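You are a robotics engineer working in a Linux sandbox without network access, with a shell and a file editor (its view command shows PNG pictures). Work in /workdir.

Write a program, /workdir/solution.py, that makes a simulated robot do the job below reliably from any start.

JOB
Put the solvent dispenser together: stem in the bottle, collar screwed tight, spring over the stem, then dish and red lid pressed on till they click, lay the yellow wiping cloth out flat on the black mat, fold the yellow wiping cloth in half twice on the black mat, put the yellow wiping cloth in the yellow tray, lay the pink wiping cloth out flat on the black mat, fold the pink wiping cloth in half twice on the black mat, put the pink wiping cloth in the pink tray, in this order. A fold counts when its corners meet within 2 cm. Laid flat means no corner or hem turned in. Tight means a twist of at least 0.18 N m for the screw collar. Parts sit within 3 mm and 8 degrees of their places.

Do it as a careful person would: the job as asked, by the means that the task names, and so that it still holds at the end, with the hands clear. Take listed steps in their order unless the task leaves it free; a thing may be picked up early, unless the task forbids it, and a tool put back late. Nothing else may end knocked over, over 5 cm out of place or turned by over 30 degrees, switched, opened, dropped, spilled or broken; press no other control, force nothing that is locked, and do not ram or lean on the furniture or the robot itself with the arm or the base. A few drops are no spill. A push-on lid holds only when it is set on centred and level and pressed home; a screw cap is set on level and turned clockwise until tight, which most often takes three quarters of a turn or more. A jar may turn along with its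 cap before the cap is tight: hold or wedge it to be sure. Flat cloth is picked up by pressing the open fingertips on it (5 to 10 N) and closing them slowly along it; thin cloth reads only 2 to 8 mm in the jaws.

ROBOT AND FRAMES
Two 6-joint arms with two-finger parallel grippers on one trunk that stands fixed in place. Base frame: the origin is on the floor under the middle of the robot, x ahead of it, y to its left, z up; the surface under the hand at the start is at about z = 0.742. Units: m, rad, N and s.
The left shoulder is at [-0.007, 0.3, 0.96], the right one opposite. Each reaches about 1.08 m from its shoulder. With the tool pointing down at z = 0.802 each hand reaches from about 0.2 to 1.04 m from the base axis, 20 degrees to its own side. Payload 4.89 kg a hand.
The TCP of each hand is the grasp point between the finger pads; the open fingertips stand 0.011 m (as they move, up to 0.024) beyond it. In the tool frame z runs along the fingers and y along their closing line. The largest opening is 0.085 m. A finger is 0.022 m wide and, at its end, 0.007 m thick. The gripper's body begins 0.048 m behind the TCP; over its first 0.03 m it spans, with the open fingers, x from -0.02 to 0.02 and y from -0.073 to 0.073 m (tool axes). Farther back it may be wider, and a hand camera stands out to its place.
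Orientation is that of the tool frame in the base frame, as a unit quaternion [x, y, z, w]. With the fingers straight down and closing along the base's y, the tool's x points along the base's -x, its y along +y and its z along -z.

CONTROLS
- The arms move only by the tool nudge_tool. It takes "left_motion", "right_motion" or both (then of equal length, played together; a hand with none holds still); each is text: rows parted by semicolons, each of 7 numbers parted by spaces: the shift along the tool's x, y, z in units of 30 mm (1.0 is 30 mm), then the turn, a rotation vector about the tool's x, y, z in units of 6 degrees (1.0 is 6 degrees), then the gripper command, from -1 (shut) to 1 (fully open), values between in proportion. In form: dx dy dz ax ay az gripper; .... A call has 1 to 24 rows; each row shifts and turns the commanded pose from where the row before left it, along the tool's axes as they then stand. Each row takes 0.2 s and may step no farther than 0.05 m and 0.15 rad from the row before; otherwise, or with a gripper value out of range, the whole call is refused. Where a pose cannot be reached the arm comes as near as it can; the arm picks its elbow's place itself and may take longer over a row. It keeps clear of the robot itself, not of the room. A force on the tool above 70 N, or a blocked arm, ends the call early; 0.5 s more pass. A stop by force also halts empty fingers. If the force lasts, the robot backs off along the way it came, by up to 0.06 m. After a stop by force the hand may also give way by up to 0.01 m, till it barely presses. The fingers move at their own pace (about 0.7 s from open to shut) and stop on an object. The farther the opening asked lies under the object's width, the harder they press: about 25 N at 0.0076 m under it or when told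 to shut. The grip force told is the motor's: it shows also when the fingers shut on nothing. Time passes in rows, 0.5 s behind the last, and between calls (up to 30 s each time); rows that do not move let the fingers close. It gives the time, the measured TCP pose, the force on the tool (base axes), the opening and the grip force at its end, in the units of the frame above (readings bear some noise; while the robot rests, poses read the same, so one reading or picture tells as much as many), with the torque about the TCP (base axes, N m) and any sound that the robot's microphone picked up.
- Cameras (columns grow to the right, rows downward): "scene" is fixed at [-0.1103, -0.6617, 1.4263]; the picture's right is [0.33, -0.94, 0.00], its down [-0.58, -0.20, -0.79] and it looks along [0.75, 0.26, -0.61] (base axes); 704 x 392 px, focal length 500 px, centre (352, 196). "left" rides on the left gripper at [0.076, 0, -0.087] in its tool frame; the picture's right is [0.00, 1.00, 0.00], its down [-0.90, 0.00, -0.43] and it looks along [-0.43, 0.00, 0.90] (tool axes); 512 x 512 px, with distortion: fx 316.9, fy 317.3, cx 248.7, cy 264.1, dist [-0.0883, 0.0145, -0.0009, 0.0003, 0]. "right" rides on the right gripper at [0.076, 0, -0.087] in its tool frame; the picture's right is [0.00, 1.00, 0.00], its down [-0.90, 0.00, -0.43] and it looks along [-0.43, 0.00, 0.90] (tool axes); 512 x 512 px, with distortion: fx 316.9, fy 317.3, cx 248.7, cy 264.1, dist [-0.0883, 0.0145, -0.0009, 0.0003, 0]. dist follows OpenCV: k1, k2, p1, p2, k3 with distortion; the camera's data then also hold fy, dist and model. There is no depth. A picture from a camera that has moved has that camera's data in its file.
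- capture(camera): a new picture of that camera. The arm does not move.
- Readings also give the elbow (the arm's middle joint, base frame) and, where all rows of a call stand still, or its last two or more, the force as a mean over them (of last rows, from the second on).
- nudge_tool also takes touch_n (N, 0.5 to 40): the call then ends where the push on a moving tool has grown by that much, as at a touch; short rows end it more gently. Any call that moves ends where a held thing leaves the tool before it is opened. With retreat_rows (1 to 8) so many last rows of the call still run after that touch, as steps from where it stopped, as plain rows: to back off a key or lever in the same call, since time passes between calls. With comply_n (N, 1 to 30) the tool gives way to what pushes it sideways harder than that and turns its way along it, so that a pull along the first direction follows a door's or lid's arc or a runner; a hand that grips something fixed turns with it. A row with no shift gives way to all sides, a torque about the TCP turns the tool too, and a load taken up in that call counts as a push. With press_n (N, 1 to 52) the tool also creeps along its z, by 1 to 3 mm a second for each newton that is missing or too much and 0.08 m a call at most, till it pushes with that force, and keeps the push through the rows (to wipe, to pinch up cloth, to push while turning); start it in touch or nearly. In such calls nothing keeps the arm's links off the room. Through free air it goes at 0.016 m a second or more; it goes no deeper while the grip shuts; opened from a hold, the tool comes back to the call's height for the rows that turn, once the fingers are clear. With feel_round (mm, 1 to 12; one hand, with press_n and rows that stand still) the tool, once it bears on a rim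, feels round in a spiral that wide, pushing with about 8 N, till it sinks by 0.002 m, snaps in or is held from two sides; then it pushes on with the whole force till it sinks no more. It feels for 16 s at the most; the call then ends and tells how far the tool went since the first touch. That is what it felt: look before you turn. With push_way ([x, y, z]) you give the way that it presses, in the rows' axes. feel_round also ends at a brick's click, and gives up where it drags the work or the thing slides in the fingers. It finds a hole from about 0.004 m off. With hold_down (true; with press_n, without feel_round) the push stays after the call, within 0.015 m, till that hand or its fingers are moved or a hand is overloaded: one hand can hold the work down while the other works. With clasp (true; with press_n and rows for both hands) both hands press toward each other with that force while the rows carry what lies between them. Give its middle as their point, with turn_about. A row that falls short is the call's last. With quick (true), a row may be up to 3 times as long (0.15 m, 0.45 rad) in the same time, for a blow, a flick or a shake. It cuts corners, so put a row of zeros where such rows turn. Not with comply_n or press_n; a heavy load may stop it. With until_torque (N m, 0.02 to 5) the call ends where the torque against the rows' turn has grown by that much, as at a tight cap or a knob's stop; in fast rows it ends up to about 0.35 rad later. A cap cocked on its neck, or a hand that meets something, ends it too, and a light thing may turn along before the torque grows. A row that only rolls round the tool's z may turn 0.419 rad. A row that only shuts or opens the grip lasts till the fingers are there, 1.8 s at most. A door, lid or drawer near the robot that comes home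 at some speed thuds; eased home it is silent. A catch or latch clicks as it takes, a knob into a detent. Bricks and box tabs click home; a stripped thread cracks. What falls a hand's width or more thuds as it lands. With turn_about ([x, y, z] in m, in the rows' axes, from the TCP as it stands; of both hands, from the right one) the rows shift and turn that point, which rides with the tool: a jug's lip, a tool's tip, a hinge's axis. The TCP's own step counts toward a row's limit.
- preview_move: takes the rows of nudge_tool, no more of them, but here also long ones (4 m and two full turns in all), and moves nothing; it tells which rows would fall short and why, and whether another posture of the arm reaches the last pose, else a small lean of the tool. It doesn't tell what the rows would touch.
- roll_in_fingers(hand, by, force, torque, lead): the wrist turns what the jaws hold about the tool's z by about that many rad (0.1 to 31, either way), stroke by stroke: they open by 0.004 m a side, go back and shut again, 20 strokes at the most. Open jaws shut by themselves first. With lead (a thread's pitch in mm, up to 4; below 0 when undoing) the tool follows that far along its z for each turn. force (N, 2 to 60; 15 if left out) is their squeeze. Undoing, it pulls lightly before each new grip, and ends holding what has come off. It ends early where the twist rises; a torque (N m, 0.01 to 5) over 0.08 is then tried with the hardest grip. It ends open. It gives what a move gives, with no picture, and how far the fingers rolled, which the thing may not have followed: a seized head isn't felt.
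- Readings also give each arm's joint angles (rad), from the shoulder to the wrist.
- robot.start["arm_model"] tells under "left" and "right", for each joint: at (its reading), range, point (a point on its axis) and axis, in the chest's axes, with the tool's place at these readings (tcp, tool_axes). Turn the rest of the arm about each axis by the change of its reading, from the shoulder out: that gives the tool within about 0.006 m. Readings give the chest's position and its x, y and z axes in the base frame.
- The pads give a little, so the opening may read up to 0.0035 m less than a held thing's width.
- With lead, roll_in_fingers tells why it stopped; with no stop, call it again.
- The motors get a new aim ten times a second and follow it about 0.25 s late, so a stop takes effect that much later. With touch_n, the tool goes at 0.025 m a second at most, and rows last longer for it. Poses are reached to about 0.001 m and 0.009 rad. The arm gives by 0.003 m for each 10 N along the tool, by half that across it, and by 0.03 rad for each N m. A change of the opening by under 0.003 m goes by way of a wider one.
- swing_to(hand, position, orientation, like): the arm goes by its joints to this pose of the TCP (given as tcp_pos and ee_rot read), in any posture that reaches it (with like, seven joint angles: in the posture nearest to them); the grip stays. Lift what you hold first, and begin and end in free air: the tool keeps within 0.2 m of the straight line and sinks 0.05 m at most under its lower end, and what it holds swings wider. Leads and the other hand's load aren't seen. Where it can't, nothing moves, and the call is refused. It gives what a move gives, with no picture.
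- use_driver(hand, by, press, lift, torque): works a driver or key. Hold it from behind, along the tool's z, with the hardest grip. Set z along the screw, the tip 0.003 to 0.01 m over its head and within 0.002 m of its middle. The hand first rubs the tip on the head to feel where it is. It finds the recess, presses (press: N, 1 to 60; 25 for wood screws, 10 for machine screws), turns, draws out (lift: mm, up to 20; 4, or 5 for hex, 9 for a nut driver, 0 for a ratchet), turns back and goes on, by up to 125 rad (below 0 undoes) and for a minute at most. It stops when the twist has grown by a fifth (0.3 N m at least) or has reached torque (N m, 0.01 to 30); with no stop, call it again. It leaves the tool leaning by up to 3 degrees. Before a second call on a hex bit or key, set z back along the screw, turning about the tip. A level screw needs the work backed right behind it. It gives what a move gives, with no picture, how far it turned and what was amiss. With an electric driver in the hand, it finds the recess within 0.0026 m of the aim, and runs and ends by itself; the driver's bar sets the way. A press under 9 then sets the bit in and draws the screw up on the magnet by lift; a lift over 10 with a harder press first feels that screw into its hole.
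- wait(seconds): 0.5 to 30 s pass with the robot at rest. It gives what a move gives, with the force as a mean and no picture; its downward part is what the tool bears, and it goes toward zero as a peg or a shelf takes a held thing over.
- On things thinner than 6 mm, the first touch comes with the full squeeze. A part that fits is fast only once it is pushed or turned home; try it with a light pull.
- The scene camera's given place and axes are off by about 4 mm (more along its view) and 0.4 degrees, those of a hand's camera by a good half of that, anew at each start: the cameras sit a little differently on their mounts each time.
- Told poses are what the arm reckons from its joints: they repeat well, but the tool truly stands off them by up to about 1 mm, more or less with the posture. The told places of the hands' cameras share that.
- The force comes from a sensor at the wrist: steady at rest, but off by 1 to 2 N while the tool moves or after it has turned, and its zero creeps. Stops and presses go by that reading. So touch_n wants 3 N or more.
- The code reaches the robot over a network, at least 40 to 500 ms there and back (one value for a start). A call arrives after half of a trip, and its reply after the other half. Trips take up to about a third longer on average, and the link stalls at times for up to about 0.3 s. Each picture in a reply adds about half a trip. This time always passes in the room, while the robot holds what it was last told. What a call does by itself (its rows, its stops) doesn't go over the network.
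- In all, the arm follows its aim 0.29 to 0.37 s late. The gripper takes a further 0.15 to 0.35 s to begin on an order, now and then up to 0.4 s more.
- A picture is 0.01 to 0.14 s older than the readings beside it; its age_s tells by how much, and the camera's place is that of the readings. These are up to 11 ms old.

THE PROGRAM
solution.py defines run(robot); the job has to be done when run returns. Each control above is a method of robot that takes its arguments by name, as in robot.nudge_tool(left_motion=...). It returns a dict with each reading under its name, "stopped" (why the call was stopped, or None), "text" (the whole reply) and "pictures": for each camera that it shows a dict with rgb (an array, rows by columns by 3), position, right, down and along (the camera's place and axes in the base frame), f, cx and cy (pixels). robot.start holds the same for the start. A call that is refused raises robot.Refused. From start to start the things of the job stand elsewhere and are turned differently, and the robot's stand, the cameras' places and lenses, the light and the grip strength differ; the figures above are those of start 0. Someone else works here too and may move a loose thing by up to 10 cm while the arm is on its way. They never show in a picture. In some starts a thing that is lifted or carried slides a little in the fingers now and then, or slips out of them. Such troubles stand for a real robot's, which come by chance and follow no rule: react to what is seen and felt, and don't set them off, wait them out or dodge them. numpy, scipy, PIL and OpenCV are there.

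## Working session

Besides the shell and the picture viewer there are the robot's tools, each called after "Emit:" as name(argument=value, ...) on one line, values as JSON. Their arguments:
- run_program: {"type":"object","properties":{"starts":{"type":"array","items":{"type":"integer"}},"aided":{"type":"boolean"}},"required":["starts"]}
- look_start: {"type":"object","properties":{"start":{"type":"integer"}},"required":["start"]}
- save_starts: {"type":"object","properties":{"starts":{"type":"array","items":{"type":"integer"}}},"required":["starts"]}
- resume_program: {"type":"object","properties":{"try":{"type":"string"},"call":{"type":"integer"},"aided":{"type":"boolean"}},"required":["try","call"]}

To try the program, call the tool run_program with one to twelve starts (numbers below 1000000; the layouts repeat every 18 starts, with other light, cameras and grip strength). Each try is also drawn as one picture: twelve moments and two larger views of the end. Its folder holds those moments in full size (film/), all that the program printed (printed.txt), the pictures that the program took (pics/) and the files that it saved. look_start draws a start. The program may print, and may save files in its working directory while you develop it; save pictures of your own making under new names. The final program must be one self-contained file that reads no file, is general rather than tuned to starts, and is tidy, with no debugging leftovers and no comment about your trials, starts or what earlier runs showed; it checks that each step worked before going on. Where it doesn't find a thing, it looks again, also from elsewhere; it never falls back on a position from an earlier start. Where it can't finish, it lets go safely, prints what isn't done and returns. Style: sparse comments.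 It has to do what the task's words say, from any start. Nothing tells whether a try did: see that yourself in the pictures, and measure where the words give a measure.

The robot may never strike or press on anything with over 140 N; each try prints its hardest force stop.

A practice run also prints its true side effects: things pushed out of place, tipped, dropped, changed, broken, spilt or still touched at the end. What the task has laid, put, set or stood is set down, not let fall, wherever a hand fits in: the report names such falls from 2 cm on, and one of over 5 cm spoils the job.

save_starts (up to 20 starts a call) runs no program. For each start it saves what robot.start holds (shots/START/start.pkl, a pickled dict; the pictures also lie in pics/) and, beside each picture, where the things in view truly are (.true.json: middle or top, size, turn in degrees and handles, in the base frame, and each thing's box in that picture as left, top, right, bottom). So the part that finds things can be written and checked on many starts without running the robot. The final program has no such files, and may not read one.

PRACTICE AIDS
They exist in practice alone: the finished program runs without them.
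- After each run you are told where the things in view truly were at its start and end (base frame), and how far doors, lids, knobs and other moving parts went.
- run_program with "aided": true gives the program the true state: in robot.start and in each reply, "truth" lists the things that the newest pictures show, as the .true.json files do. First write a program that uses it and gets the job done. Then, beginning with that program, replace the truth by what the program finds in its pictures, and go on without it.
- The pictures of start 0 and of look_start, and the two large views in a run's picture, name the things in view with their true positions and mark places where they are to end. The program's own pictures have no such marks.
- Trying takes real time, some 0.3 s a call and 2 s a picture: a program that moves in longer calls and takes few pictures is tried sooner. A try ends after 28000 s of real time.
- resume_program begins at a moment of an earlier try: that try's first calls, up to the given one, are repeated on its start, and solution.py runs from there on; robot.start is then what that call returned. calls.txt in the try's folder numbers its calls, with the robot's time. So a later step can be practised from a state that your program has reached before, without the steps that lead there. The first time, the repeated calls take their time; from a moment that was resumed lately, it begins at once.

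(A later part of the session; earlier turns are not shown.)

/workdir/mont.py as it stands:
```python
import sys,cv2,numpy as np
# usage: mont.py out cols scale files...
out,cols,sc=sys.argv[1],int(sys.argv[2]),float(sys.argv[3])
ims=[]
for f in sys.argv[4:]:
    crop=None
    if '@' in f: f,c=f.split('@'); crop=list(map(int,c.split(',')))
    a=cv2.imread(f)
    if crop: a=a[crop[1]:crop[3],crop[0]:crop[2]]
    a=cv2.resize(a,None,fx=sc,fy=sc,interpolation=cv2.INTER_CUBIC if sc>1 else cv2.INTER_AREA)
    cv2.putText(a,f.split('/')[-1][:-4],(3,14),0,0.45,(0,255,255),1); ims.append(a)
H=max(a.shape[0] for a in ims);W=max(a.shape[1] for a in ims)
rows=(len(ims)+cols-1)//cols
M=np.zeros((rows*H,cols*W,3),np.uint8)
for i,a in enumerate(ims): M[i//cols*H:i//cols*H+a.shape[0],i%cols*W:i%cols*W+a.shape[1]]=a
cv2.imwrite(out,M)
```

Emit:
run_program(starts=[90,108,126,144,67,85,103,121], aided=true)

```text
start 90: the program crashed; ended at 23 s after 9 calls; force stops 0; side effects: wk pink is still touched; picture: runs/015_start90/film.png
truly, at the start (base frame, m): pump stem middle [0.967, -0.609, 0.751], turned 172.0 degrees; bronze spring middle [0.89, -0.495, 0.748], turned 4.0 degrees; screw collar middle [0.825, -0.502, 0.749], turned 12.0 degrees; steel dish middle [0.868, -0.578, 0.749], turned 90.0 degrees; red dust lid middle [0.947, -0.46, 0.748], turned 152.0 degrees; yellow wiping cloth middle [0.534, -0.106, 0.755], its own corners [[0.466, -0.011, 0.74], [0.477, -0.12, 0.741], [0.483, -0.166, 0.755], [0.662, -0.058, 0.741]], 33% lying open; black mat top [0.6, -0.435, 0.742], turned -90.0 degrees; yellow tray top [0.517, -0.729, 0.744], turned -86.0 degrees; pink wiping cloth middle [0.79, -0.099, 0.758], its own corners [[0.779, -0.095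, 0.741], [0.834, -0.173, 0.779], [0.75, -0.104, 0.774], [0.823, -0.014, 0.741]], 25% lying open; pink tray top [0.766, -0.727, 0.744], turned -90.0 degrees; mist hood middle [0.545, 0.128, 0.765], turned -90.0 degrees; brass thumb nut middle [0.545, 0.067, 0.748], turned -90.0 degrees; yellow tray middle [0.517, -0.729, 0.755], turned -86.0 degrees; mist hood middle [0.607, 0.128, 0.765], turned -90.0 degrees; brass thumb nut middle [0.607, 0.067, 0.748], turned -90.0 degrees; mist hood middle [0.545, 0.19, 0.765], turned -90.0 degrees
truly, at the end (base frame, m): pump stem middle [0.967, -0.609, 0.751], turned 172.0 degrees; bronze spring middle [0.89, -0.495, 0.748], turned 4.0 degrees; screw collar middle [0.825, -0.502, 0.749], turned 12.0 degrees; steel dish middle [0.868, -0.578, 0.749], turned 90.0 degrees; red dust lid middle [0.947, -0.46, 0.748], turned 152.0 degrees; yellow wiping cloth middle [0.534, -0.106, 0.755], its own corners [[0.466, -0.011, 0.74], [0.477, -0.12, 0.741], [0.483, -0.166, 0.755], [0.662, -0.058, 0.741]], 33% lying open; black mat top [0.6, -0.435, 0.742], turned -90.0 degrees; yellow tray top [0.517, -0.729, 0.744], turned -86.0 degrees; pink wiping cloth middle [0.575, -0.196, 1.239], its own corners [[0.561, -0.197, 1.167], [0.623, -0.207, 1.155], [0.544, -0.238, 1.271], [0.569, -0.182, 1.144]], 13% lying open; pink tray top [0.766, -0.727, 0.744], turned -90.0 degrees; brass thumb nut middle [0.545, 0.067, 0.748], turned -90.0 degrees; brass thumb nut middle [0.607, 0.067, 0.748], turned -90.0 degrees; mist hood middle [0.545, 0.128, 0.765], turned -90.0 degrees; mist hood middle [0.607, 0.128, 0.765], turned -90.0 degrees; mist hood middle [0.545, 0.19, 0.765], turned -90.0 degrees; red link plug middle [0.67, 0.13, 0.752], turned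 -90.0 degrees
Traceback (most recent call last):
  File "solution.py", line 854, in run
    c.take_lowest()
    ~~~~~~~~~~~~~^^
  File "solution.py", line 796, in take_lowest
    low = sight(yaw - 0.3)[1]
          ~~~~~^^^^^^^^^^^
  File "solution.py", line 793, in sight
    raise Trouble("the hanging cloth is not seen")
<run_path>.Trouble: the hanging cloth is not seen

start 108: the program ran to its end; ended at 77 s after 34 calls; force stops 0; side effects: none; picture: runs/015_start108/film.png
truly, at the start (base frame, m): pump stem middle [0.967, -0.609, 0.751], turned 172.0 degrees; bronze spring middle [0.89, -0.495, 0.748], turned 4.0 degrees; screw collar middle [0.825, -0.502, 0.749], turned 12.0 degrees; steel dish middle [0.868, -0.578, 0.749], turned 90.0 degrees; red dust lid middle [0.947, -0.46, 0.748], turned 152.0 degrees; yellow wiping cloth middle [0.534, -0.106, 0.755], its own corners [[0.466, -0.011, 0.74], [0.477, -0.12, 0.741], [0.483, -0.166, 0.755], [0.662, -0.058, 0.741]], 33% lying open; black mat top [0.6, -0.435, 0.742], turned -90.0 degrees; yellow tray top [0.517, -0.729, 0.744], turned -86.0 degrees; pink wiping cloth middle [0.79, -0.099, 0.758], its own corners [[0.779, -0.095, 0.741], [0.834, -0.173, 0.779], [0.75, -0.104, 0.774], [0.823, -0.014, 0.741]], 25% lying open; pink tray top [0.766, -0.727, 0.744], turned -90.0 degrees; brass thumb nut middle [0.545, 0.067, 0.748], turned -90.0 degrees; mist hood middle [0.545, 0.128, 0.765], turned -90.0 degrees; yellow tray middle [0.517, -0.729, 0.755], turned -86.0 degrees; brass thumb nut middle [0.607, 0.067, 0.748], turned -90.0 degrees; mist hood middle [0.607, 0.128, 0.765], turned -90.0 degrees; mist hood middle [0.545, 0.19, 0.765], turned -90.0 degrees
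truly, at the end (base frame, m): pump stem middle [0.967, -0.609, 0.751], turned 172.0 degrees; bronze spring middle [0.89, -0.495, 0.748], turned 4.0 degrees; screw collar middle [0.825, -0.502, 0.749], turned 12.0 degrees; steel dish middle [0.868, -0.578, 0.749], turned 90.0 degrees; red dust lid middle [0.947, -0.46, 0.748], turned 152.0 degrees; yellow wiping cloth middle [0.536, -0.557, 0.752], its own corners [[0.662, -0.598, 0.743], [0.538, -0.607, 0.756], [0.523, -0.584, 0.749], [0.649, -0.464, 0.748]], 37% lying open; black mat top [0.6, -0.435, 0.742], turned -90.0 degrees; yellow tray top [0.517, -0.729, 0.744], turned -86.0 degrees; pink wiping cloth middle [0.79, -0.099, 0.758], its own corners [[0.779, -0.095, 0.741], [0.834, -0.173, 0.779], [0.75, -0.104, 0.774], [0.823, -0.014, 0.741]], 25% lying open; pink tray top [0.766, -0.727, 0.744], turned -90.0 degrees; mist hood middle [0.545, 0.128, 0.765], turned -90.0 degrees; brass thumb nut middle [0.545, 0.067, 0.748], turned -90.0 degrees; mist hood middle [0.545, 0.19, 0.765], turned -90.0 degrees; mist hood middle [0.607, 0.128, 0.765], turned -90.0 degrees; brass thumb nut middle [0.607, 0.067, 0.748], turned -90.0 degrees; mist hood middle [0.607, 0.19, 0.765], turned -90.0 degrees

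start 126: the program crashed; ended at 23 s after 9 calls; force stops 0; side effects: wk pink is still touched; picture: runs/015_start126/film.png
truly, at the start (base frame, m): pump stem middle [0.967, -0.609, 0.751], turned 172.0 degrees; bronze spring middle [0.89, -0.495, 0.748], turned 4.0 degrees; screw collar middle [0.825, -0.502, 0.749], turned 12.0 degrees; steel dish middle [0.868, -0.578, 0.749], turned 90.0 degrees; red dust lid middle [0.947, -0.46, 0.748], turned 152.0 degrees; yellow wiping cloth middle [0.534, -0.106, 0.755], its own corners [[0.466, -0.011, 0.74], [0.477, -0.12, 0.741], [0.483, -0.166, 0.755], [0.662, -0.058, 0.741]], 33% lying open; black mat top [0.6, -0.435, 0.742], turned -90.0 degrees; yellow tray top [0.517, -0.729, 0.744], turned -86.0 degrees; pink wiping cloth middle [0.79, -0.099, 0.758], its own corners [[0.779, -0.095, 0.741], [0.834, -0.173, 0.779], [0.75, -0.104, 0.774], [0.823, -0.014, 0.741]], 25% lying open; pink tray top [0.766, -0.727, 0.744], turned -90.0 degrees; brass thumb nut middle [0.545, 0.067, 0.748], turned -90.0 degrees; brass thumb nut middle [0.607, 0.067, 0.748], turned -90.0 degrees; mist hood middle [0.545, 0.128, 0.765], turned -90.0 degrees; mist hood middle [0.607, 0.128, 0.765], turned -90.0 degrees; red link plug middle [0.67, 0.13, 0.752], turned -90.0 degrees; mist hood middle [0.545, 0.19, 0.765], turned -90.0 degrees
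truly, at the end (base frame, m): pump stem middle [0.967, -0.609, 0.751], turned 172.0 degrees; bronze spring middle [0.89, -0.495, 0.748], turned 4.0 degrees; screw collar middle [0.825, -0.502, 0.749], turned 12.0 degrees; steel dish middle [0.868, -0.578, 0.749], turned 90.0 degrees; red dust lid middle [0.947, -0.46, 0.748], turned 152.0 degrees; yellow wiping cloth middle [0.534, -0.106, 0.755], its own corners [[0.466, -0.011, 0.74], [0.477, -0.12, 0.741], [0.483, -0.166, 0.755], [0.662, -0.058, 0.741]], 33% lying open; black mat top [0.6, -0.435, 0.742], turned -90.0 degrees; yellow tray top [0.517, -0.729, 0.744], turned -86.0 degrees; pink wiping cloth middle [0.58, -0.203, 1.229], its own corners [[0.581, -0.246, 1.155], [0.637, -0.186, 1.135], [0.542, -0.247, 1.289], [0.583, -0.207, 1.15]], 15% lying open; pink tray top [0.766, -0.727, 0.744], turned -90.0 degrees; brass thumb nut middle [0.545, 0.067, 0.748], turned -90.0 degrees; brass thumb nut middle [0.607, 0.067, 0.748], turned -90.0 degrees; mist hood middle [0.545, 0.128, 0.765], turned -90.0 degrees; mist hood middle [0.607, 0.128, 0.765], turned -90.0 degrees; mist hood middle [0.545, 0.19, 0.765], turned -90.0 degrees; red link plug middle [0.67, 0.13, 0.752], turned -90.0 degrees
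Traceback (most recent call last):
  File "solution.py", line 854, in run
    c.take_lowest()
    ~~~~~~~~~~~~~^^
  File "solution.py", line 796, in take_lowest
    low = sight(yaw - 0.3)[1]
          ~~~~~^^^^^^^^^^^
  File "solution.py", line 793, in sight
    raise Trouble("the hanging cloth is not seen")
<run_path>.Trouble: the hanging cloth is not seen

start 144: the program ran to its end; ended at 86 s after 34 calls; force stops 0; side effects: none; picture: runs/015_start144/film.png
truly, at the start (base frame, m): pump stem middle [0.967, -0.609, 0.751], turned 172.0 degrees; bronze spring middle [0.89, -0.495, 0.748], turned 4.0 degrees; screw collar middle [0.825, -0.502, 0.749], turned 12.0 degrees; steel dish middle [0.868, -0.578, 0.749], turned 90.0 degrees; red dust lid middle [0.947, -0.46, 0.748], turned 152.0 degrees; yellow wiping cloth middle [0.534, -0.106, 0.755], its own corners [[0.466, -0.011, 0.74], [0.477, -0.12, 0.741], [0.483, -0.166, 0.755], [0.662, -0.058, 0.741]], 33% lying open; black mat top [0.6, -0.435, 0.742], turned -90.0 degrees; yellow tray top [0.517, -0.729, 0.744], turned -86.0 degrees; pink wiping cloth middle [0.79, -0.099, 0.758], its own corners [[0.779, -0.095, 0.741], [0.834, -0.173, 0.779], [0.75, -0.104, 0.774], [0.823, -0.014, 0.741]], 25% lying open; pink tray top [0.766, -0.727, 0.744], turned -90.0 degrees; mist hood middle [0.545, 0.128, 0.765], turned -90.0 degrees; brass thumb nut middle [0.545, 0.067, 0.748], turned -90.0 degrees; mist hood middle [0.607, 0.128, 0.765], turned -90.0 degrees; brass thumb nut middle [0.607, 0.067, 0.748], turned -90.0 degrees; yellow tray middle [0.517, -0.729, 0.755], turned -86.0 degrees; mist hood middle [0.545, 0.19, 0.765], turned -90.0 degrees
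truly, at the end (base frame, m): pump stem middle [0.967, -0.609, 0.751], turned 172.0 degrees; bronze spring middle [0.89, -0.495, 0.748], turned 4.0 degrees; screw collar middle [0.825, -0.502, 0.749], turned 12.0 degrees; steel dish middle [0.868, -0.578, 0.749], turned 90.0 degrees; red dust lid middle [0.947, -0.46, 0.748], turned 152.0 degrees; yellow wiping cloth middle [0.534, -0.443, 0.748], its own corners [[0.655, -0.313, 0.745], [0.485, -0.32, 0.748], [0.468, -0.45, 0.751], [0.631, -0.555, 0.743]], 66% lying open; black mat top [0.6, -0.435, 0.742], turned -90.0 degrees; yellow tray top [0.517, -0.729, 0.744], turned -86.0 degrees; pink wiping cloth middle [0.79, -0.099, 0.758], its own corners [[0.779, -0.095, 0.741], [0.834, -0.173, 0.779], [0.75, -0.104, 0.774], [0.823, -0.014, 0.741]], 25% lying open; pink tray top [0.766, -0.727, 0.744], turned -90.0 degrees; mist hood middle [0.545, 0.128, 0.765], turned -90.0 degrees; brass thumb nut middle [0.545, 0.067, 0.748], turned -90.0 degrees; mist hood middle [0.545, 0.19, 0.765], turned -90.0 degrees; mist hood middle [0.607, 0.128, 0.765], turned -90.0 degrees; brass thumb nut middle [0.607, 0.067, 0.748], turned -90.0 degrees; mist hood middle [0.607, 0.19, 0.765], turned -90.0 degrees

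start 67: the program ran to its end; ended at 86 s after 34 calls; force stops 0; side effects: none; picture: runs/015_start67/film.png
truly, at the start (base frame, m): pump stem middle [0.886, -0.233, 0.751], turned 169.0 degrees; bronze spring middle [0.777, -0.287, 0.748], turned -23.0 degrees; screw collar middle [0.829, -0.593, 0.749], turned -56.0 degrees; steel dish middle [0.874, -0.338, 0.749], turned 174.0 degrees; red dust lid middle [0.926, -0.456, 0.748], turned 153.0 degrees; yellow wiping cloth middle [0.513, -0.213, 0.756], its own corners [[0.465, -0.128, 0.746], [0.452, -0.229, 0.741], [0.46, -0.273, 0.749], [0.643, -0.163, 0.741]], 34% lying open; black mat top [0.55, -0.485, 0.742], turned -90.0 degrees; yellow tray top [0.485, -0.771, 0.744], turned -93.0 degrees; pink wiping cloth middle [0.765, -0.183, 0.762], its own corners [[0.783, -0.186, 0.746], [0.797, -0.268, 0.764], [0.741, -0.188, 0.799], [0.791, -0.073, 0.741]], 27% lying open; pink tray top [0.731, -0.778, 0.744], turned -83.0 degrees; brass thumb nut middle [0.495, 0.017, 0.748], turned -90.0 degrees; mist hood middle [0.495, 0.078, 0.765], turned -90.0 degrees; brass thumb nut middle [0.557, 0.017, 0.748], turned -90.0 degrees; mist hood middle [0.557, 0.078, 0.765], turned -90.0 degrees; mist hood middle [0.495, 0.14, 0.765], turned -90.0 degrees; mist hood middle [0.557, 0.14, 0.765], turned -90.0 degrees
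truly, at the end (base frame, m): pump stem middle [0.886, -0.233, 0.751], turned 169.0 degrees; bronze spring middle [0.777, -0.287, 0.748], turned -23.0 degrees; screw collar middle [0.829, -0.593, 0.749], turned -56.0 degrees; steel dish middle [0.874, -0.338, 0.749], turned 174.0 degrees; red dust lid middle [0.926, -0.456, 0.748], turned 153.0 degrees; yellow wiping cloth middle [0.488, -0.46, 0.746], its own corners [[0.607, -0.317, 0.745], [0.443, -0.334, 0.75], [0.453, -0.591, 0.754], [0.604, -0.594, 0.744]], 74% lying open; black mat top [0.55, -0.485, 0.742], turned -90.0 degrees; yellow tray top [0.485, -0.771, 0.744], turned -93.0 degrees; pink wiping cloth middle [0.765, -0.183, 0.762], its own corners [[0.783, -0.186, 0.746], [0.797, -0.268, 0.764], [0.741, -0.188, 0.799], [0.791, -0.073, 0.741]], 27% lying open; pink tray top [0.731, -0.778, 0.744], turned -83.0 degrees; dispenser bottle middle [0.79, -0.485, 0.786], turned -90.0 degrees; yellow tray middle [0.485, -0.771, 0.755], turned -93.0 degrees

start 85: the program ran to its end; ended at 92 s after 34 calls; force stops 0; side effects: none; picture: runs/015_start85/film.png
truly, at the start (base frame, m): pump stem middle [0.886, -0.233, 0.751], turned 169.0 degrees; bronze spring middle [0.777, -0.287, 0.748], turned -23.0 degrees; screw collar middle [0.829, -0.593, 0.749], turned -56.0 degrees; steel dish middle [0.874, -0.338, 0.749], turned 174.0 degrees; red dust lid middle [0.926, -0.456, 0.748], turned 153.0 degrees; yellow wiping cloth middle [0.513, -0.213, 0.756], its own corners [[0.465, -0.128, 0.746], [0.452, -0.229, 0.741], [0.46, -0.273, 0.749], [0.643, -0.163, 0.741]], 34% lying open; black mat top [0.55, -0.485, 0.742], turned -90.0 degrees; yellow tray top [0.485, -0.771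, 0.744], turned -93.0 degrees; pink wiping cloth middle [0.765, -0.183, 0.762], its own corners [[0.783, -0.186, 0.746], [0.797, -0.268, 0.764], [0.741, -0.188, 0.799], [0.791, -0.073, 0.741]], 27% lying open; pink tray top [0.731, -0.778, 0.744], turned -83.0 degrees; mist hood middle [0.495, 0.078, 0.765], turned -90.0 degrees; mist hood middle [0.557, 0.078, 0.765], turned -90.0 degrees; brass thumb nut middle [0.495, 0.017, 0.748], turned -90.0 degrees; brass thumb nut middle [0.557, 0.017, 0.748], turned -90.0 degrees; mist hood middle [0.495, 0.14, 0.765], turned -90.0 degrees; mist hood middle [0.557, 0.14, 0.765], turned -90.0 degrees
truly, at the end (base frame, m): pump stem middle [0.886, -0.233, 0.751], turned 169.0 degrees; bronze spring middle [0.777, -0.287, 0.748], turned -23.0 degrees; screw collar middle [0.829, -0.593, 0.749], turned -56.0 degrees; steel dish middle [0.874, -0.338, 0.749], turned 174.0 degrees; red dust lid middle [0.926, -0.456, 0.748], turned 153.0 degrees; yellow wiping cloth middle [0.532, -0.63, 0.755], its own corners [[0.446, -0.576, 0.743], [0.618, -0.663, 0.78], [0.567, -0.622, 0.744], [0.536, -0.567, 0.743]], 30% lying open; black mat top [0.55, -0.485, 0.742], turned -90.0 degrees; yellow tray top [0.485, -0.771, 0.744], turned -93.0 degrees; pink wiping cloth middle [0.765, -0.183, 0.762], its own corners [[0.783, -0.186, 0.746], [0.797, -0.268, 0.764], [0.741, -0.188, 0.799], [0.791, -0.073, 0.741]], 27% lying open; pink tray top [0.731, -0.778, 0.744], turned -83.0 degrees; brass thumb nut middle [0.495, 0.017, 0.748], turned -90.0 degrees; brass thumb nut middle [0.557, 0.017, 0.748], turned -90.0 degrees; dispenser bottle middle [0.79, -0.485, 0.786], turned -90.0 degrees; yellow tray middle [0.485, -0.771, 0.755], turned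 -93.0 degrees

start 103: the program ran to its end; ended at 94 s after 34 calls; force stops 0; side effects: none; picture: runs/015_start103/film.png
truly, at the start (base frame, m): pump stem middle [0.886, -0.233, 0.751], turned 169.0 degrees; bronze spring middle [0.777, -0.287, 0.748], turned -23.0 degrees; screw collar middle [0.829, -0.593, 0.749], turned -56.0 degrees; steel dish middle [0.874, -0.338, 0.749], turned 174.0 degrees; red dust lid middle [0.926, -0.456, 0.748], turned 153.0 degrees; yellow wiping cloth middle [0.513, -0.213, 0.756], its own corners [[0.465, -0.128, 0.746], [0.452, -0.229, 0.741], [0.46, -0.273, 0.749], [0.643, -0.163, 0.741]], 34% lying open; black mat top [0.55, -0.485, 0.742], turned -90.0 degrees; yellow tray top [0.485, -0.771, 0.744], turned -93.0 degrees; pink wiping cloth middle [0.765, -0.183, 0.762], its own corners [[0.783, -0.186, 0.746], [0.797, -0.268, 0.764], [0.741, -0.188, 0.799], [0.791, -0.073, 0.741]], 27% lying open; pink tray top [0.731, -0.778, 0.744], turned -83.0 degrees; mist hood middle [0.557, 0.078, 0.765], turned -90.0 degrees; brass thumb nut middle [0.557, 0.017, 0.748], turned -90.0 degrees; mist hood middle [0.495, 0.078, 0.765], turned -90.0 degrees; brass thumb nut middle [0.495, 0.017, 0.748], turned -90.0 degrees; red link plug middle [0.62, 0.08, 0.752], turned -90.0 degrees; mist hood middle [0.557, 0.14, 0.765], turned -90.0 degrees
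truly, at the end (base frame, m): pump stem middle [0.886, -0.233, 0.751], turned 169.0 degrees; bronze spring middle [0.777, -0.287, 0.748], turned -23.0 degrees; screw collar middle [0.829, -0.593, 0.749], turned -56.0 degrees; steel dish middle [0.874, -0.338, 0.749], turned 174.0 degrees; red dust lid middle [0.926, -0.456, 0.748], turned 153.0 degrees; yellow wiping cloth middle [0.506, -0.475, 0.746], its own corners [[0.635, -0.341, 0.746], [0.467, -0.354, 0.749], [0.455, -0.603, 0.752], [0.622, -0.573, 0.743]], 76% lying open; black mat top [0.55, -0.485, 0.742], turned -90.0 degrees; yellow tray top [0.485, -0.771, 0.744], turned -93.0 degrees; pink wiping cloth middle [0.765, -0.183, 0.762], its own corners [[0.783, -0.186, 0.746], [0.797, -0.268, 0.764], [0.741, -0.188, 0.799], [0.791, -0.073, 0.741]], 27% lying open; pink tray top [0.731, -0.778, 0.744], turned -83.0 degrees; mist hood middle [0.495, 0.078, 0.765], turned -90.0 degrees; mist hood middle [0.495, 0.14, 0.765], turned -90.0 degrees; brass thumb nut middle [0.495, 0.017, 0.748], turned -90.0 degrees; mist hood middle [0.557, 0.078, 0.765], turned -90.0 degrees; mist hood middle [0.557, 0.14, 0.765], turned -90.0 degrees; brass thumb nut middle [0.557, 0.017, 0.748], turned -90.0 degrees

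start 121: the program ran to its end; ended at 81 s after 34 calls; force stops 0; side effects: none; picture: runs/015_start121/film.png
truly, at the start (base frame, m): pump stem middle [0.886, -0.233, 0.751], turned 169.0 degrees; bronze spring middle [0.777, -0.287, 0.748], turned -23.0 degrees; screw collar middle [0.829, -0.593, 0.749], turned -56.0 degrees; steel dish middle [0.874, -0.338, 0.749], turned 174.0 degrees; red dust lid middle [0.926, -0.456, 0.748], turned 153.0 degrees; yellow wiping cloth middle [0.513, -0.213, 0.756], its own corners [[0.465, -0.128, 0.746], [0.452, -0.229, 0.741], [0.46, -0.273, 0.749], [0.643, -0.163, 0.741]], 34% lying open; black mat top [0.55, -0.485, 0.742], turned -90.0 degrees; yellow tray top [0.485, -0.771, 0.744], turned -93.0 degrees; pink wiping cloth middle [0.765, -0.183, 0.762], its own corners [[0.783, -0.186, 0.746], [0.797, -0.268, 0.764], [0.741, -0.188, 0.799], [0.791, -0.073, 0.741]], 27% lying open; pink tray top [0.731, -0.778, 0.744], turned -83.0 degrees; brass thumb nut middle [0.557, 0.017, 0.748], turned -90.0 degrees; mist hood middle [0.557, 0.078, 0.765], turned -90.0 degrees; brass thumb nut middle [0.495, 0.017, 0.748], turned -90.0 degrees; mist hood middle [0.495, 0.078, 0.765], turned -90.0 degrees; red link plug middle [0.62, 0.08, 0.752], turned -90.0 degrees; blue battery cell middle [0.7, 0.014, 0.753], turned -90.0 degrees
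truly, at the end (base frame, m): pump stem middle [0.886, -0.233, 0.751], turned 169.0 degrees; bronze spring middle [0.777, -0.287, 0.748], turned -23.0 degrees; screw collar middle [0.829, -0.593, 0.749], turned -56.0 degrees; steel dish middle [0.874, -0.338, 0.749], turned 174.0 degrees; red dust lid middle [0.926, -0.456, 0.748], turned 153.0 degrees; yellow wiping cloth middle [0.494, -0.487, 0.744], its own corners [[0.408, -0.586, 0.766], [0.453, -0.349, 0.744], [0.62, -0.358, 0.744], [0.614, -0.625, 0.743]], 79% lying open; black mat top [0.55, -0.485, 0.742], turned -90.0 degrees; yellow tray top [0.485, -0.771, 0.744], turned -93.0 degrees; pink wiping cloth middle [0.765, -0.183, 0.762], its own corners [[0.783, -0.186, 0.746], [0.797, -0.268, 0.764], [0.741, -0.188, 0.799], [0.791, -0.073, 0.741]], 27% lying open; pink tray top [0.731, -0.778, 0.744], turned -83.0 degrees; mist hood middle [0.495, 0.078, 0.765], turned -90.0 degrees; mist hood middle [0.495, 0.14, 0.765], turned -90.0 degrees; brass thumb nut middle [0.495, 0.017, 0.748], turned -90.0 degrees; mist hood middle [0.557, 0.078, 0.765], turned -90.0 degrees; mist hood middle [0.557, 0.14, 0.765], turned -90.0 degrees; brass thumb nut middle [0.557, 0.017, 0.748], turned -90.0 degrees
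```

```bash
cd /workdir; ls runs/015_start67; F=""; for s in 108 144 67 85 103 121; do F="$F $(ls runs/015_start$s/v*_lay1.png)"; done;  for s in 108 144 67 85 103 121; do F="$F $(ls runs/015_start$s/v*_lay2.png)"; done; python3 mont.py tmp/a.png 6 0.5 $F; for s in 67 121; do cut -c1-150 runs/015_start$s/log.txt | grep -v " H h"; done
```

```text
calls.txt
film
film.png
log.txt
pics
printed.txt
s01_heap.json
s01_heap.png
s07_lay1.json
s07_lay1.png
s10_lay2.json
s10_lay2.png
solution.py
trace.txt
v02_heap.png
v03_h.png
v04_h.png
v05_h.png
v06_hang.png
v08_lay1.png
v09_hang2.png
v11_lay2.png
var 0 yellow
  T heap [[0.465, -0.128, 0.746], [0.452, -0.229, 0.741], [0.46, -0.273, 0.749], [0.643, -0.163, 0.741]] 0.34 0.793 
pinch 18.4 [0.6108, -0.2109, 0.766] yaw -0.16 F [1.1, 0.2, 6.6] Tz 0.0 gap 0.0031  
corner [0.5707, -0.3322, 0.9566] 0.0066
took 39.8 [0.5663, -0.3262, 0.9805] yaw -0.95 F [3.7, -3.6, 1.9] Tz -0.14 gap 0.002  
stretch 44.9 [0.5647, -0.1866, 1.1001] yaw -1.11 F [-0.4, -0.6, 0.7] Tz -0.01 gap 0.002 STOP the force on the tool chang 
stretch 44.9 [0.5636, -0.5021, 1.0993] yaw 1.10 F [-0.1, 1.0, 0.0] Tz -0.03 gap 0.0027 STOP the force on the tool chang 
span 0.2664 0.2933
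  S hang [[0.555, -0.343, 0.934], [0.569, -0.196, 1.059], [0.619, -0.393, 0.926], [0.566, -0.446, 1.083]] 0.24 1.103
laid 49.7 [0.3937, -0.2495, 0.7753] yaw -1.10 F [1.1, -0.4, 0.8] Tz -0.11 gap 0.002  
laid 49.7 [0.3944, -0.5607, 0.7756] yaw 1.10 F [0.6, 1.1, 1.3] Tz -0.02 gap 0.0027  
  T lay1 [[0.538, -0.413, 0.744], [0.408, -0.257, 0.741], [0.57, -0.458, 0.745], [0.39, -0.487, 0.768]] 0.46 0.782 
pinch 69.1 [0.5332, -0.4532, 0.7674] yaw -0.17 F [-11.0, 5.8, 30.4] Tz 0.0 gap 0.0031  
yaws -0.1687 -0.7737 2.1758 0.2351
stretch 73.3 [0.5751, -0.3245, 1.0716] yaw -0.90 F [-0.1, -2.1, 0.5] Tz 0.0 gap 0.002 STOP the force on the tool chang 
stretch 73.3 [0.58, -0.5597, 1.0725] yaw -0.77 F [0.4, 0.8, 0.0] Tz -0.02 gap 0.0031 STOP the force on the tool chang 
span 0.2351 0.2297
  S hang2 [[0.631, -0.338, 0.859], [0.581, -0.326, 1.031], [0.611, -0.58, 1.056], [0.534, -0.58, 0.844]] 0.16 1.073
laid 78.1 [0.421, -0.3358, 0.7773] yaw -0.90 F [-0.2, -0.5, 0.8] Tz 0.01 gap 0.002  
laid 78.1 [0.4266, -0.5694, 0.7769] yaw -0.77 F [0.4, 0.6, 1.1] Tz 0.01 gap 0.0031  
  T lay2 [[0.607, -0.317, 0.745], [0.443, -0.334, 0.75], [0.453, -0.591, 0.754], [0.604, -0.594, 0.744]] 0.74 0.765 
var 2 yellow
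  T heap [[0.465, -0.128, 0.746], [0.452, -0.229, 0.741], [0.46, -0.273, 0.749], [0.643, -0.163, 0.741]] 0.34 0.793 
pinch 14.5 [0.6113, -0.2066, 0.7662] yaw -0.16 F [0.6, 1.2, 8.9] Tz -0.02 gap 0.0029  
corner [0.5863, -0.2917, 0.9386] 0.0001
took 32.3 [0.5825, -0.2853, 0.9632] yaw -0.94 F [-2.7, 0.8, 1.1] Tz 0.47 gap 0.0016  
stretch 36.9 [0.5651, -0.1815, 1.1009] yaw -1.11 F [-0.5, -3.1, 0.2] Tz 0.01 gap 0.0016 STOP the force on the tool chang 
stretch 36.9 [0.565, -0.5095, 1.0995] yaw 1.10 F [-0.1, 3.4, 0.2] Tz -0.04 gap 0.0029 STOP the force on the tool chang 
span 0.2979 0.3057
  S hang [[0.554, -0.366, 0.911], [0.567, -0.191, 1.062], [0.543, -0.309, 1.05], [0.565, -0.459, 1.081]] 0.18 1.105
laid 41.8 [0.3942, -0.2443, 0.7729] yaw -1.10 F [-0.3, -3.8, 0.3] Tz 0.06 gap 0.0016  
laid 41.8 [0.3936, -0.5686, 0.7768] yaw 1.10 F [3.0, 4.0, 5.2] Tz -0.01 gap 0.0029  
  T lay1 [[0.569, -0.453, 0.747], [0.407, -0.253, 0.741], [0.451, -0.373, 0.755], [0.351, -0.485, 0.741]] 0.49 0.779 
pinch 61.8 [0.5311, -0.4463, 0.7683] yaw -0.13 F [-1.9, 2.3, 1.4] Tz 0.01 gap 0.004  
yaws -0.1324 0.8401 2.1691 0.2332
stretch 66.9 [0.5746, -0.3292, 1.0714] yaw -0.91 F [-0.5, -5.4, -0.4] Tz -0.21 gap 0.0016 STOP the force on the tool chang 
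stretch 66.9 [0.5809, -0.5545, 1.0726] yaw 0.83 F [0.9, 6.0, 0.2] Tz -0.15 gap 0.0036 STOP the force on the tool chang 
span 0.2332 0.2194
  S hang2 [[0.583, -0.553, 1.059], [0.577, -0.33, 1.032], [0.569, -0.336, 0.857], [0.576, -0.568, 0.832]] 0.12 1.07
laid 71.8 [0.4243, -0.3425, 0.7773] yaw -0.89 F [-0.1, -6.3, -0.2] Tz -0.25 gap 0.0016  
laid 71.8 [0.426, -0.5666, 0.7778] yaw 0.84 F [2.1, 7.3, 2.1] Tz -0.17 gap 0.0036  
  T lay2 [[0.408, -0.586, 0.766], [0.453, -0.349, 0.744], [0.62, -0.358, 0.744], [0.614, -0.625, 0.743]] 0.79 0.766 
```

View /workdir/tmp/a.png

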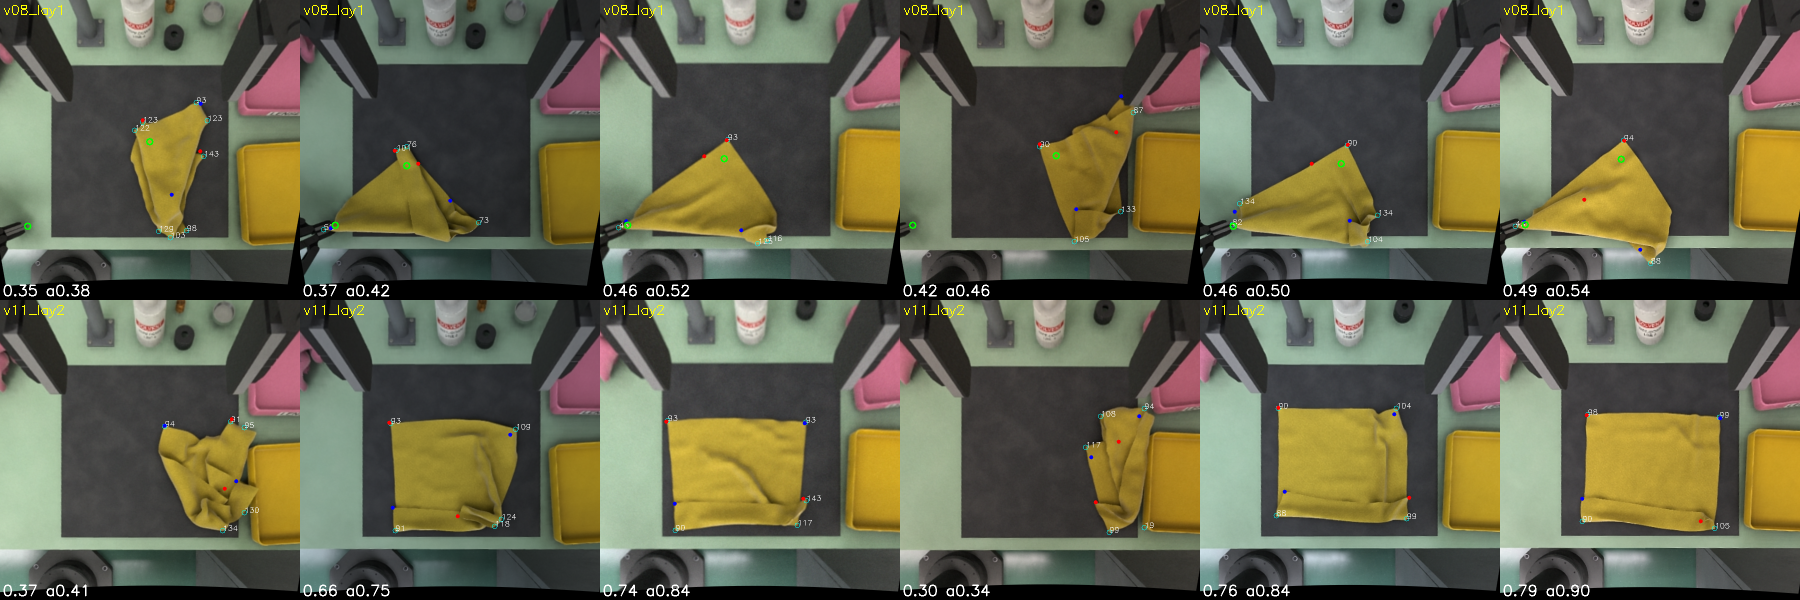

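```bash
cd /workdir; for s in 108 85 90 126 144 103; do echo == $s; grep -E "pinch|corner|took| H h|span" runs/015_start$s/log.txt | cut -c1-125; done; grep -B2 press_n runs/015_start67/trace.txt runs/015_start121/trace.txt -h | cut -c1-150;  python3 mont.py tmp/a.png 6 0.55 runs/015_start108/v0[345]_h.png runs/015_start85/v0[345]_h.png runs/015_start90/v02_heap.png@100,50,612,562 runs/015_start126/v02_heap.png@100,50,612,562 runs/015_start67/v02_heap.png@100,50,612,562 runs/015_start67/v0[345]_h.png
```

```text
== 108
pinch 15.6 [0.5727, -0.0743, 0.7665] yaw -1.50 F [-2.1, 0.1, 6.5] Tz 0.0 gap 0.0059  
  H h [[0.543, -0.265, 1.113], [0.617, -0.217, 1.032], [0.514, -0.156, 1.077], [0.538, -0.202, 1.207]]
  H h [[0.543, -0.265, 1.017], [0.616, -0.218, 0.937], [0.515, -0.155, 0.982], [0.538, -0.202, 1.112]]
  H h [[0.543, -0.265, 1.017], [0.616, -0.216, 0.937], [0.514, -0.156, 0.982], [0.538, -0.202, 1.112]]
corner [0.6144, -0.2137, 0.9421] 0.001
took 35.2 [0.6101, -0.207, 0.9672] yaw -0.94 F [-2.2, 2.8, 0.2] Tz 0.06 gap 0.0  
span 0.2242 0.2948
pinch 61.6 [0.6171, -0.4548, 0.7689] yaw 0.92 F [0.5, -1.8, 8.6] Tz -0.01 gap 0.0077  
span 0.2961 0.2889
== 85
pinch 21.1 [0.5886, -0.1845, 0.7655] yaw 1.47 F [1.4, 0.8, 6.6] Tz -0.02 gap 0.0029  
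  H h [[0.61, -0.197, 1.098], [0.582, -0.298, 0.969], [0.56, -0.294, 1.042], [0.587, -0.236, 1.262]]
  H h [[0.61, -0.197, 1.067], [0.586, -0.298, 0.938], [0.562, -0.294, 1.011], [0.587, -0.236, 1.231]]
  H h [[0.61, -0.197, 1.067], [0.585, -0.298, 0.938], [0.562, -0.294, 1.011], [0.587, -0.236, 1.231]]
corner [0.5864, -0.2964, 0.9442] 0.0014
took 40.1 [0.582, -0.2899, 0.9687] yaw -0.94 F [-4.0, 3.3, -0.7] Tz 0.16 gap 0.0  
span 0.2814 0.3512
pinch 74.6 [0.539, -0.5171, 0.7672] yaw 1.07 F [1.4, 0.0, 6.7] Tz -0.02 gap 0.0036  
span 0.319 0.3104
== 90
pinch 14.4 [0.7641, -0.0936, 0.7684] yaw -0.43 F [0.6, -1.0, 6.7] Tz 0.0 gap 0.0049  
  H h [[0.561, -0.197, 1.167], [0.623, -0.207, 1.155], [0.544, -0.238, 1.271], [0.568, -0.182, 1.144]]
== 126
pinch 15.4 [0.7706, -0.0941, 0.7708] yaw -0.38 F [1.5, 3.0, 8.8] Tz 0.03 gap 0.0067  
  H h [[0.58, -0.246, 1.154], [0.635, -0.185, 1.135], [0.542, -0.247, 1.289], [0.582, -0.206, 1.149]]
== 144
pinch 19.9 [0.5782, -0.0767, 0.767] yaw -1.51 F [-0.9, -0.9, 5.3] Tz 0.01 gap 0.0032  
  H h [[0.527, -0.22, 1.102], [0.575, -0.251, 1.035], [0.62, -0.203, 1.096], [0.534, -0.186, 1.204]]
  H h [[0.526, -0.219, 1.01], [0.574, -0.25, 0.943], [0.62, -0.203, 1.004], [0.533, -0.186, 1.112]]
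  H h [[0.526, -0.219, 1.01], [0.574, -0.25, 0.943], [0.62, -0.203, 1.004], [0.533, -0.186, 1.112]]
corner [0.5739, -0.2457, 0.9471] 0.0017
took 42.3 [0.5704, -0.2392, 0.9716] yaw -0.96 F [0.1, -1.8, 0.5] Tz -0.07 gap 0.002  
span 0.2201 0.2634
pinch 68.0 [0.5696, -0.367, 0.7684] yaw -0.02 F [-1.0, 0.5, 3.8] Tz -0.01 gap 0.004  
span 0.1856 0.1702
== 103
pinch 19.6 [0.6076, -0.2049, 0.7667] yaw -0.17 F [-0.9, -2.3, 7.2] Tz 0.0 gap 0.0039  
  H h [[0.521, -0.231, 1.057], [0.578, -0.333, 0.998], [0.537, -0.258, 1.092], [0.573, -0.227, 1.264]]
  H h [[0.524, -0.231, 1.009], [0.576, -0.333, 0.949], [0.536, -0.26, 1.043], [0.573, -0.228, 1.215]]
  H h [[0.522, -0.231, 1.009], [0.577, -0.333, 0.949], [0.537, -0.259, 1.043], [0.573, -0.228, 1.215]]
corner [0.5727, -0.3313, 0.9523] 0.0008
took 43.1 [0.5689, -0.3249, 0.9773] yaw -0.94 F [-2.6, -3.7, 2.8] Tz 0.57 gap 0.0015  
span 0.2617 0.272
pinch 75.0 [0.5228, -0.4859, 0.7682] yaw -0.33 F [0.5, 0.1, 2.8] Tz -0.01 gap 0.0024  
span 0.249 0.2481
7.7 r n7 [0.6105, -0.2096, 0.7948] [-0.16, -0.0, 0.0] F [0.4, -0.2, 0.2] Tz 0.01 gap 0.0554 0.1   
9.8 r n3 [0.6098, -0.2102, 0.7647] [-0.16, -0.0, -0.0] F [0.1, 0.1, 0.2] Tz -0.01 gap 0.0554 0.2 {'touch_n': 8}  
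18.4 r n7 [0.6108, -0.2109, 0.766] [-0.16, 0.0, 0.0] F [1.1, 0.2, 6.6] Tz 0.0 gap 0.0031 15.6 {'press_n': 7}  
--
58.3 r n7 [0.533, -0.4533, 0.795] [-0.17, -0.0, 0.01] F [0.3, 1.6, -0.6] Tz 0.02 gap 0.0554 0.0   
60.4 r n3 [0.5336, -0.4539, 0.7647] [-0.17, 0.0, -0.0] F [-0.1, 0.5, 0.3] Tz 0.02 gap 0.0554 0.2 {'touch_n': 8}  
69.1 r n7 [0.5332, -0.4532, 0.7674] [-0.17, -0.0, -0.0] F [-11.0, 5.8, 30.4] Tz 0.0 gap 0.0031 7.6 {'press_n': 7}  
--
7.9 r n7 [0.6107, -0.2064, 0.7942] [-0.16, -0.0, 0.01] F [0.5, -0.5, 0.5] Tz 0.0 gap 0.0553 0.1   
10.0 r n2 [0.6107, -0.2075, 0.7643] [-0.16, 0.0, -0.0] F [0.0, -0.1, 0.2] Tz 0.01 gap 0.0553 0.0 {'touch_n': 8}  
14.5 r n7 [0.6113, -0.2066, 0.7662] [-0.16, 0.01, -0.0] F [0.6, 1.2, 8.9] Tz -0.02 gap 0.0029 38.0 {'press_n': 7}  
--
51.6 r n7 [0.5326, -0.4474, 0.7948] [-0.14, -0.0, -0.0] F [0.8, -1.8, 2.8] Tz -0.11 gap 0.0553 0.1   
53.7 r n3 [0.5317, -0.4475, 0.764] [-0.13, -0.0, -0.0] F [0.2, 0.4, 0.7] Tz 0.01 gap 0.0553 0.0 {'touch_n': 8}  
61.8 r n7 [0.5311, -0.4463, 0.7683] [-0.13, 0.0, 0.01] F [-1.9, 2.3, 1.4] Tz 0.01 gap 0.004 12.2 {'press_n': 7}  
```

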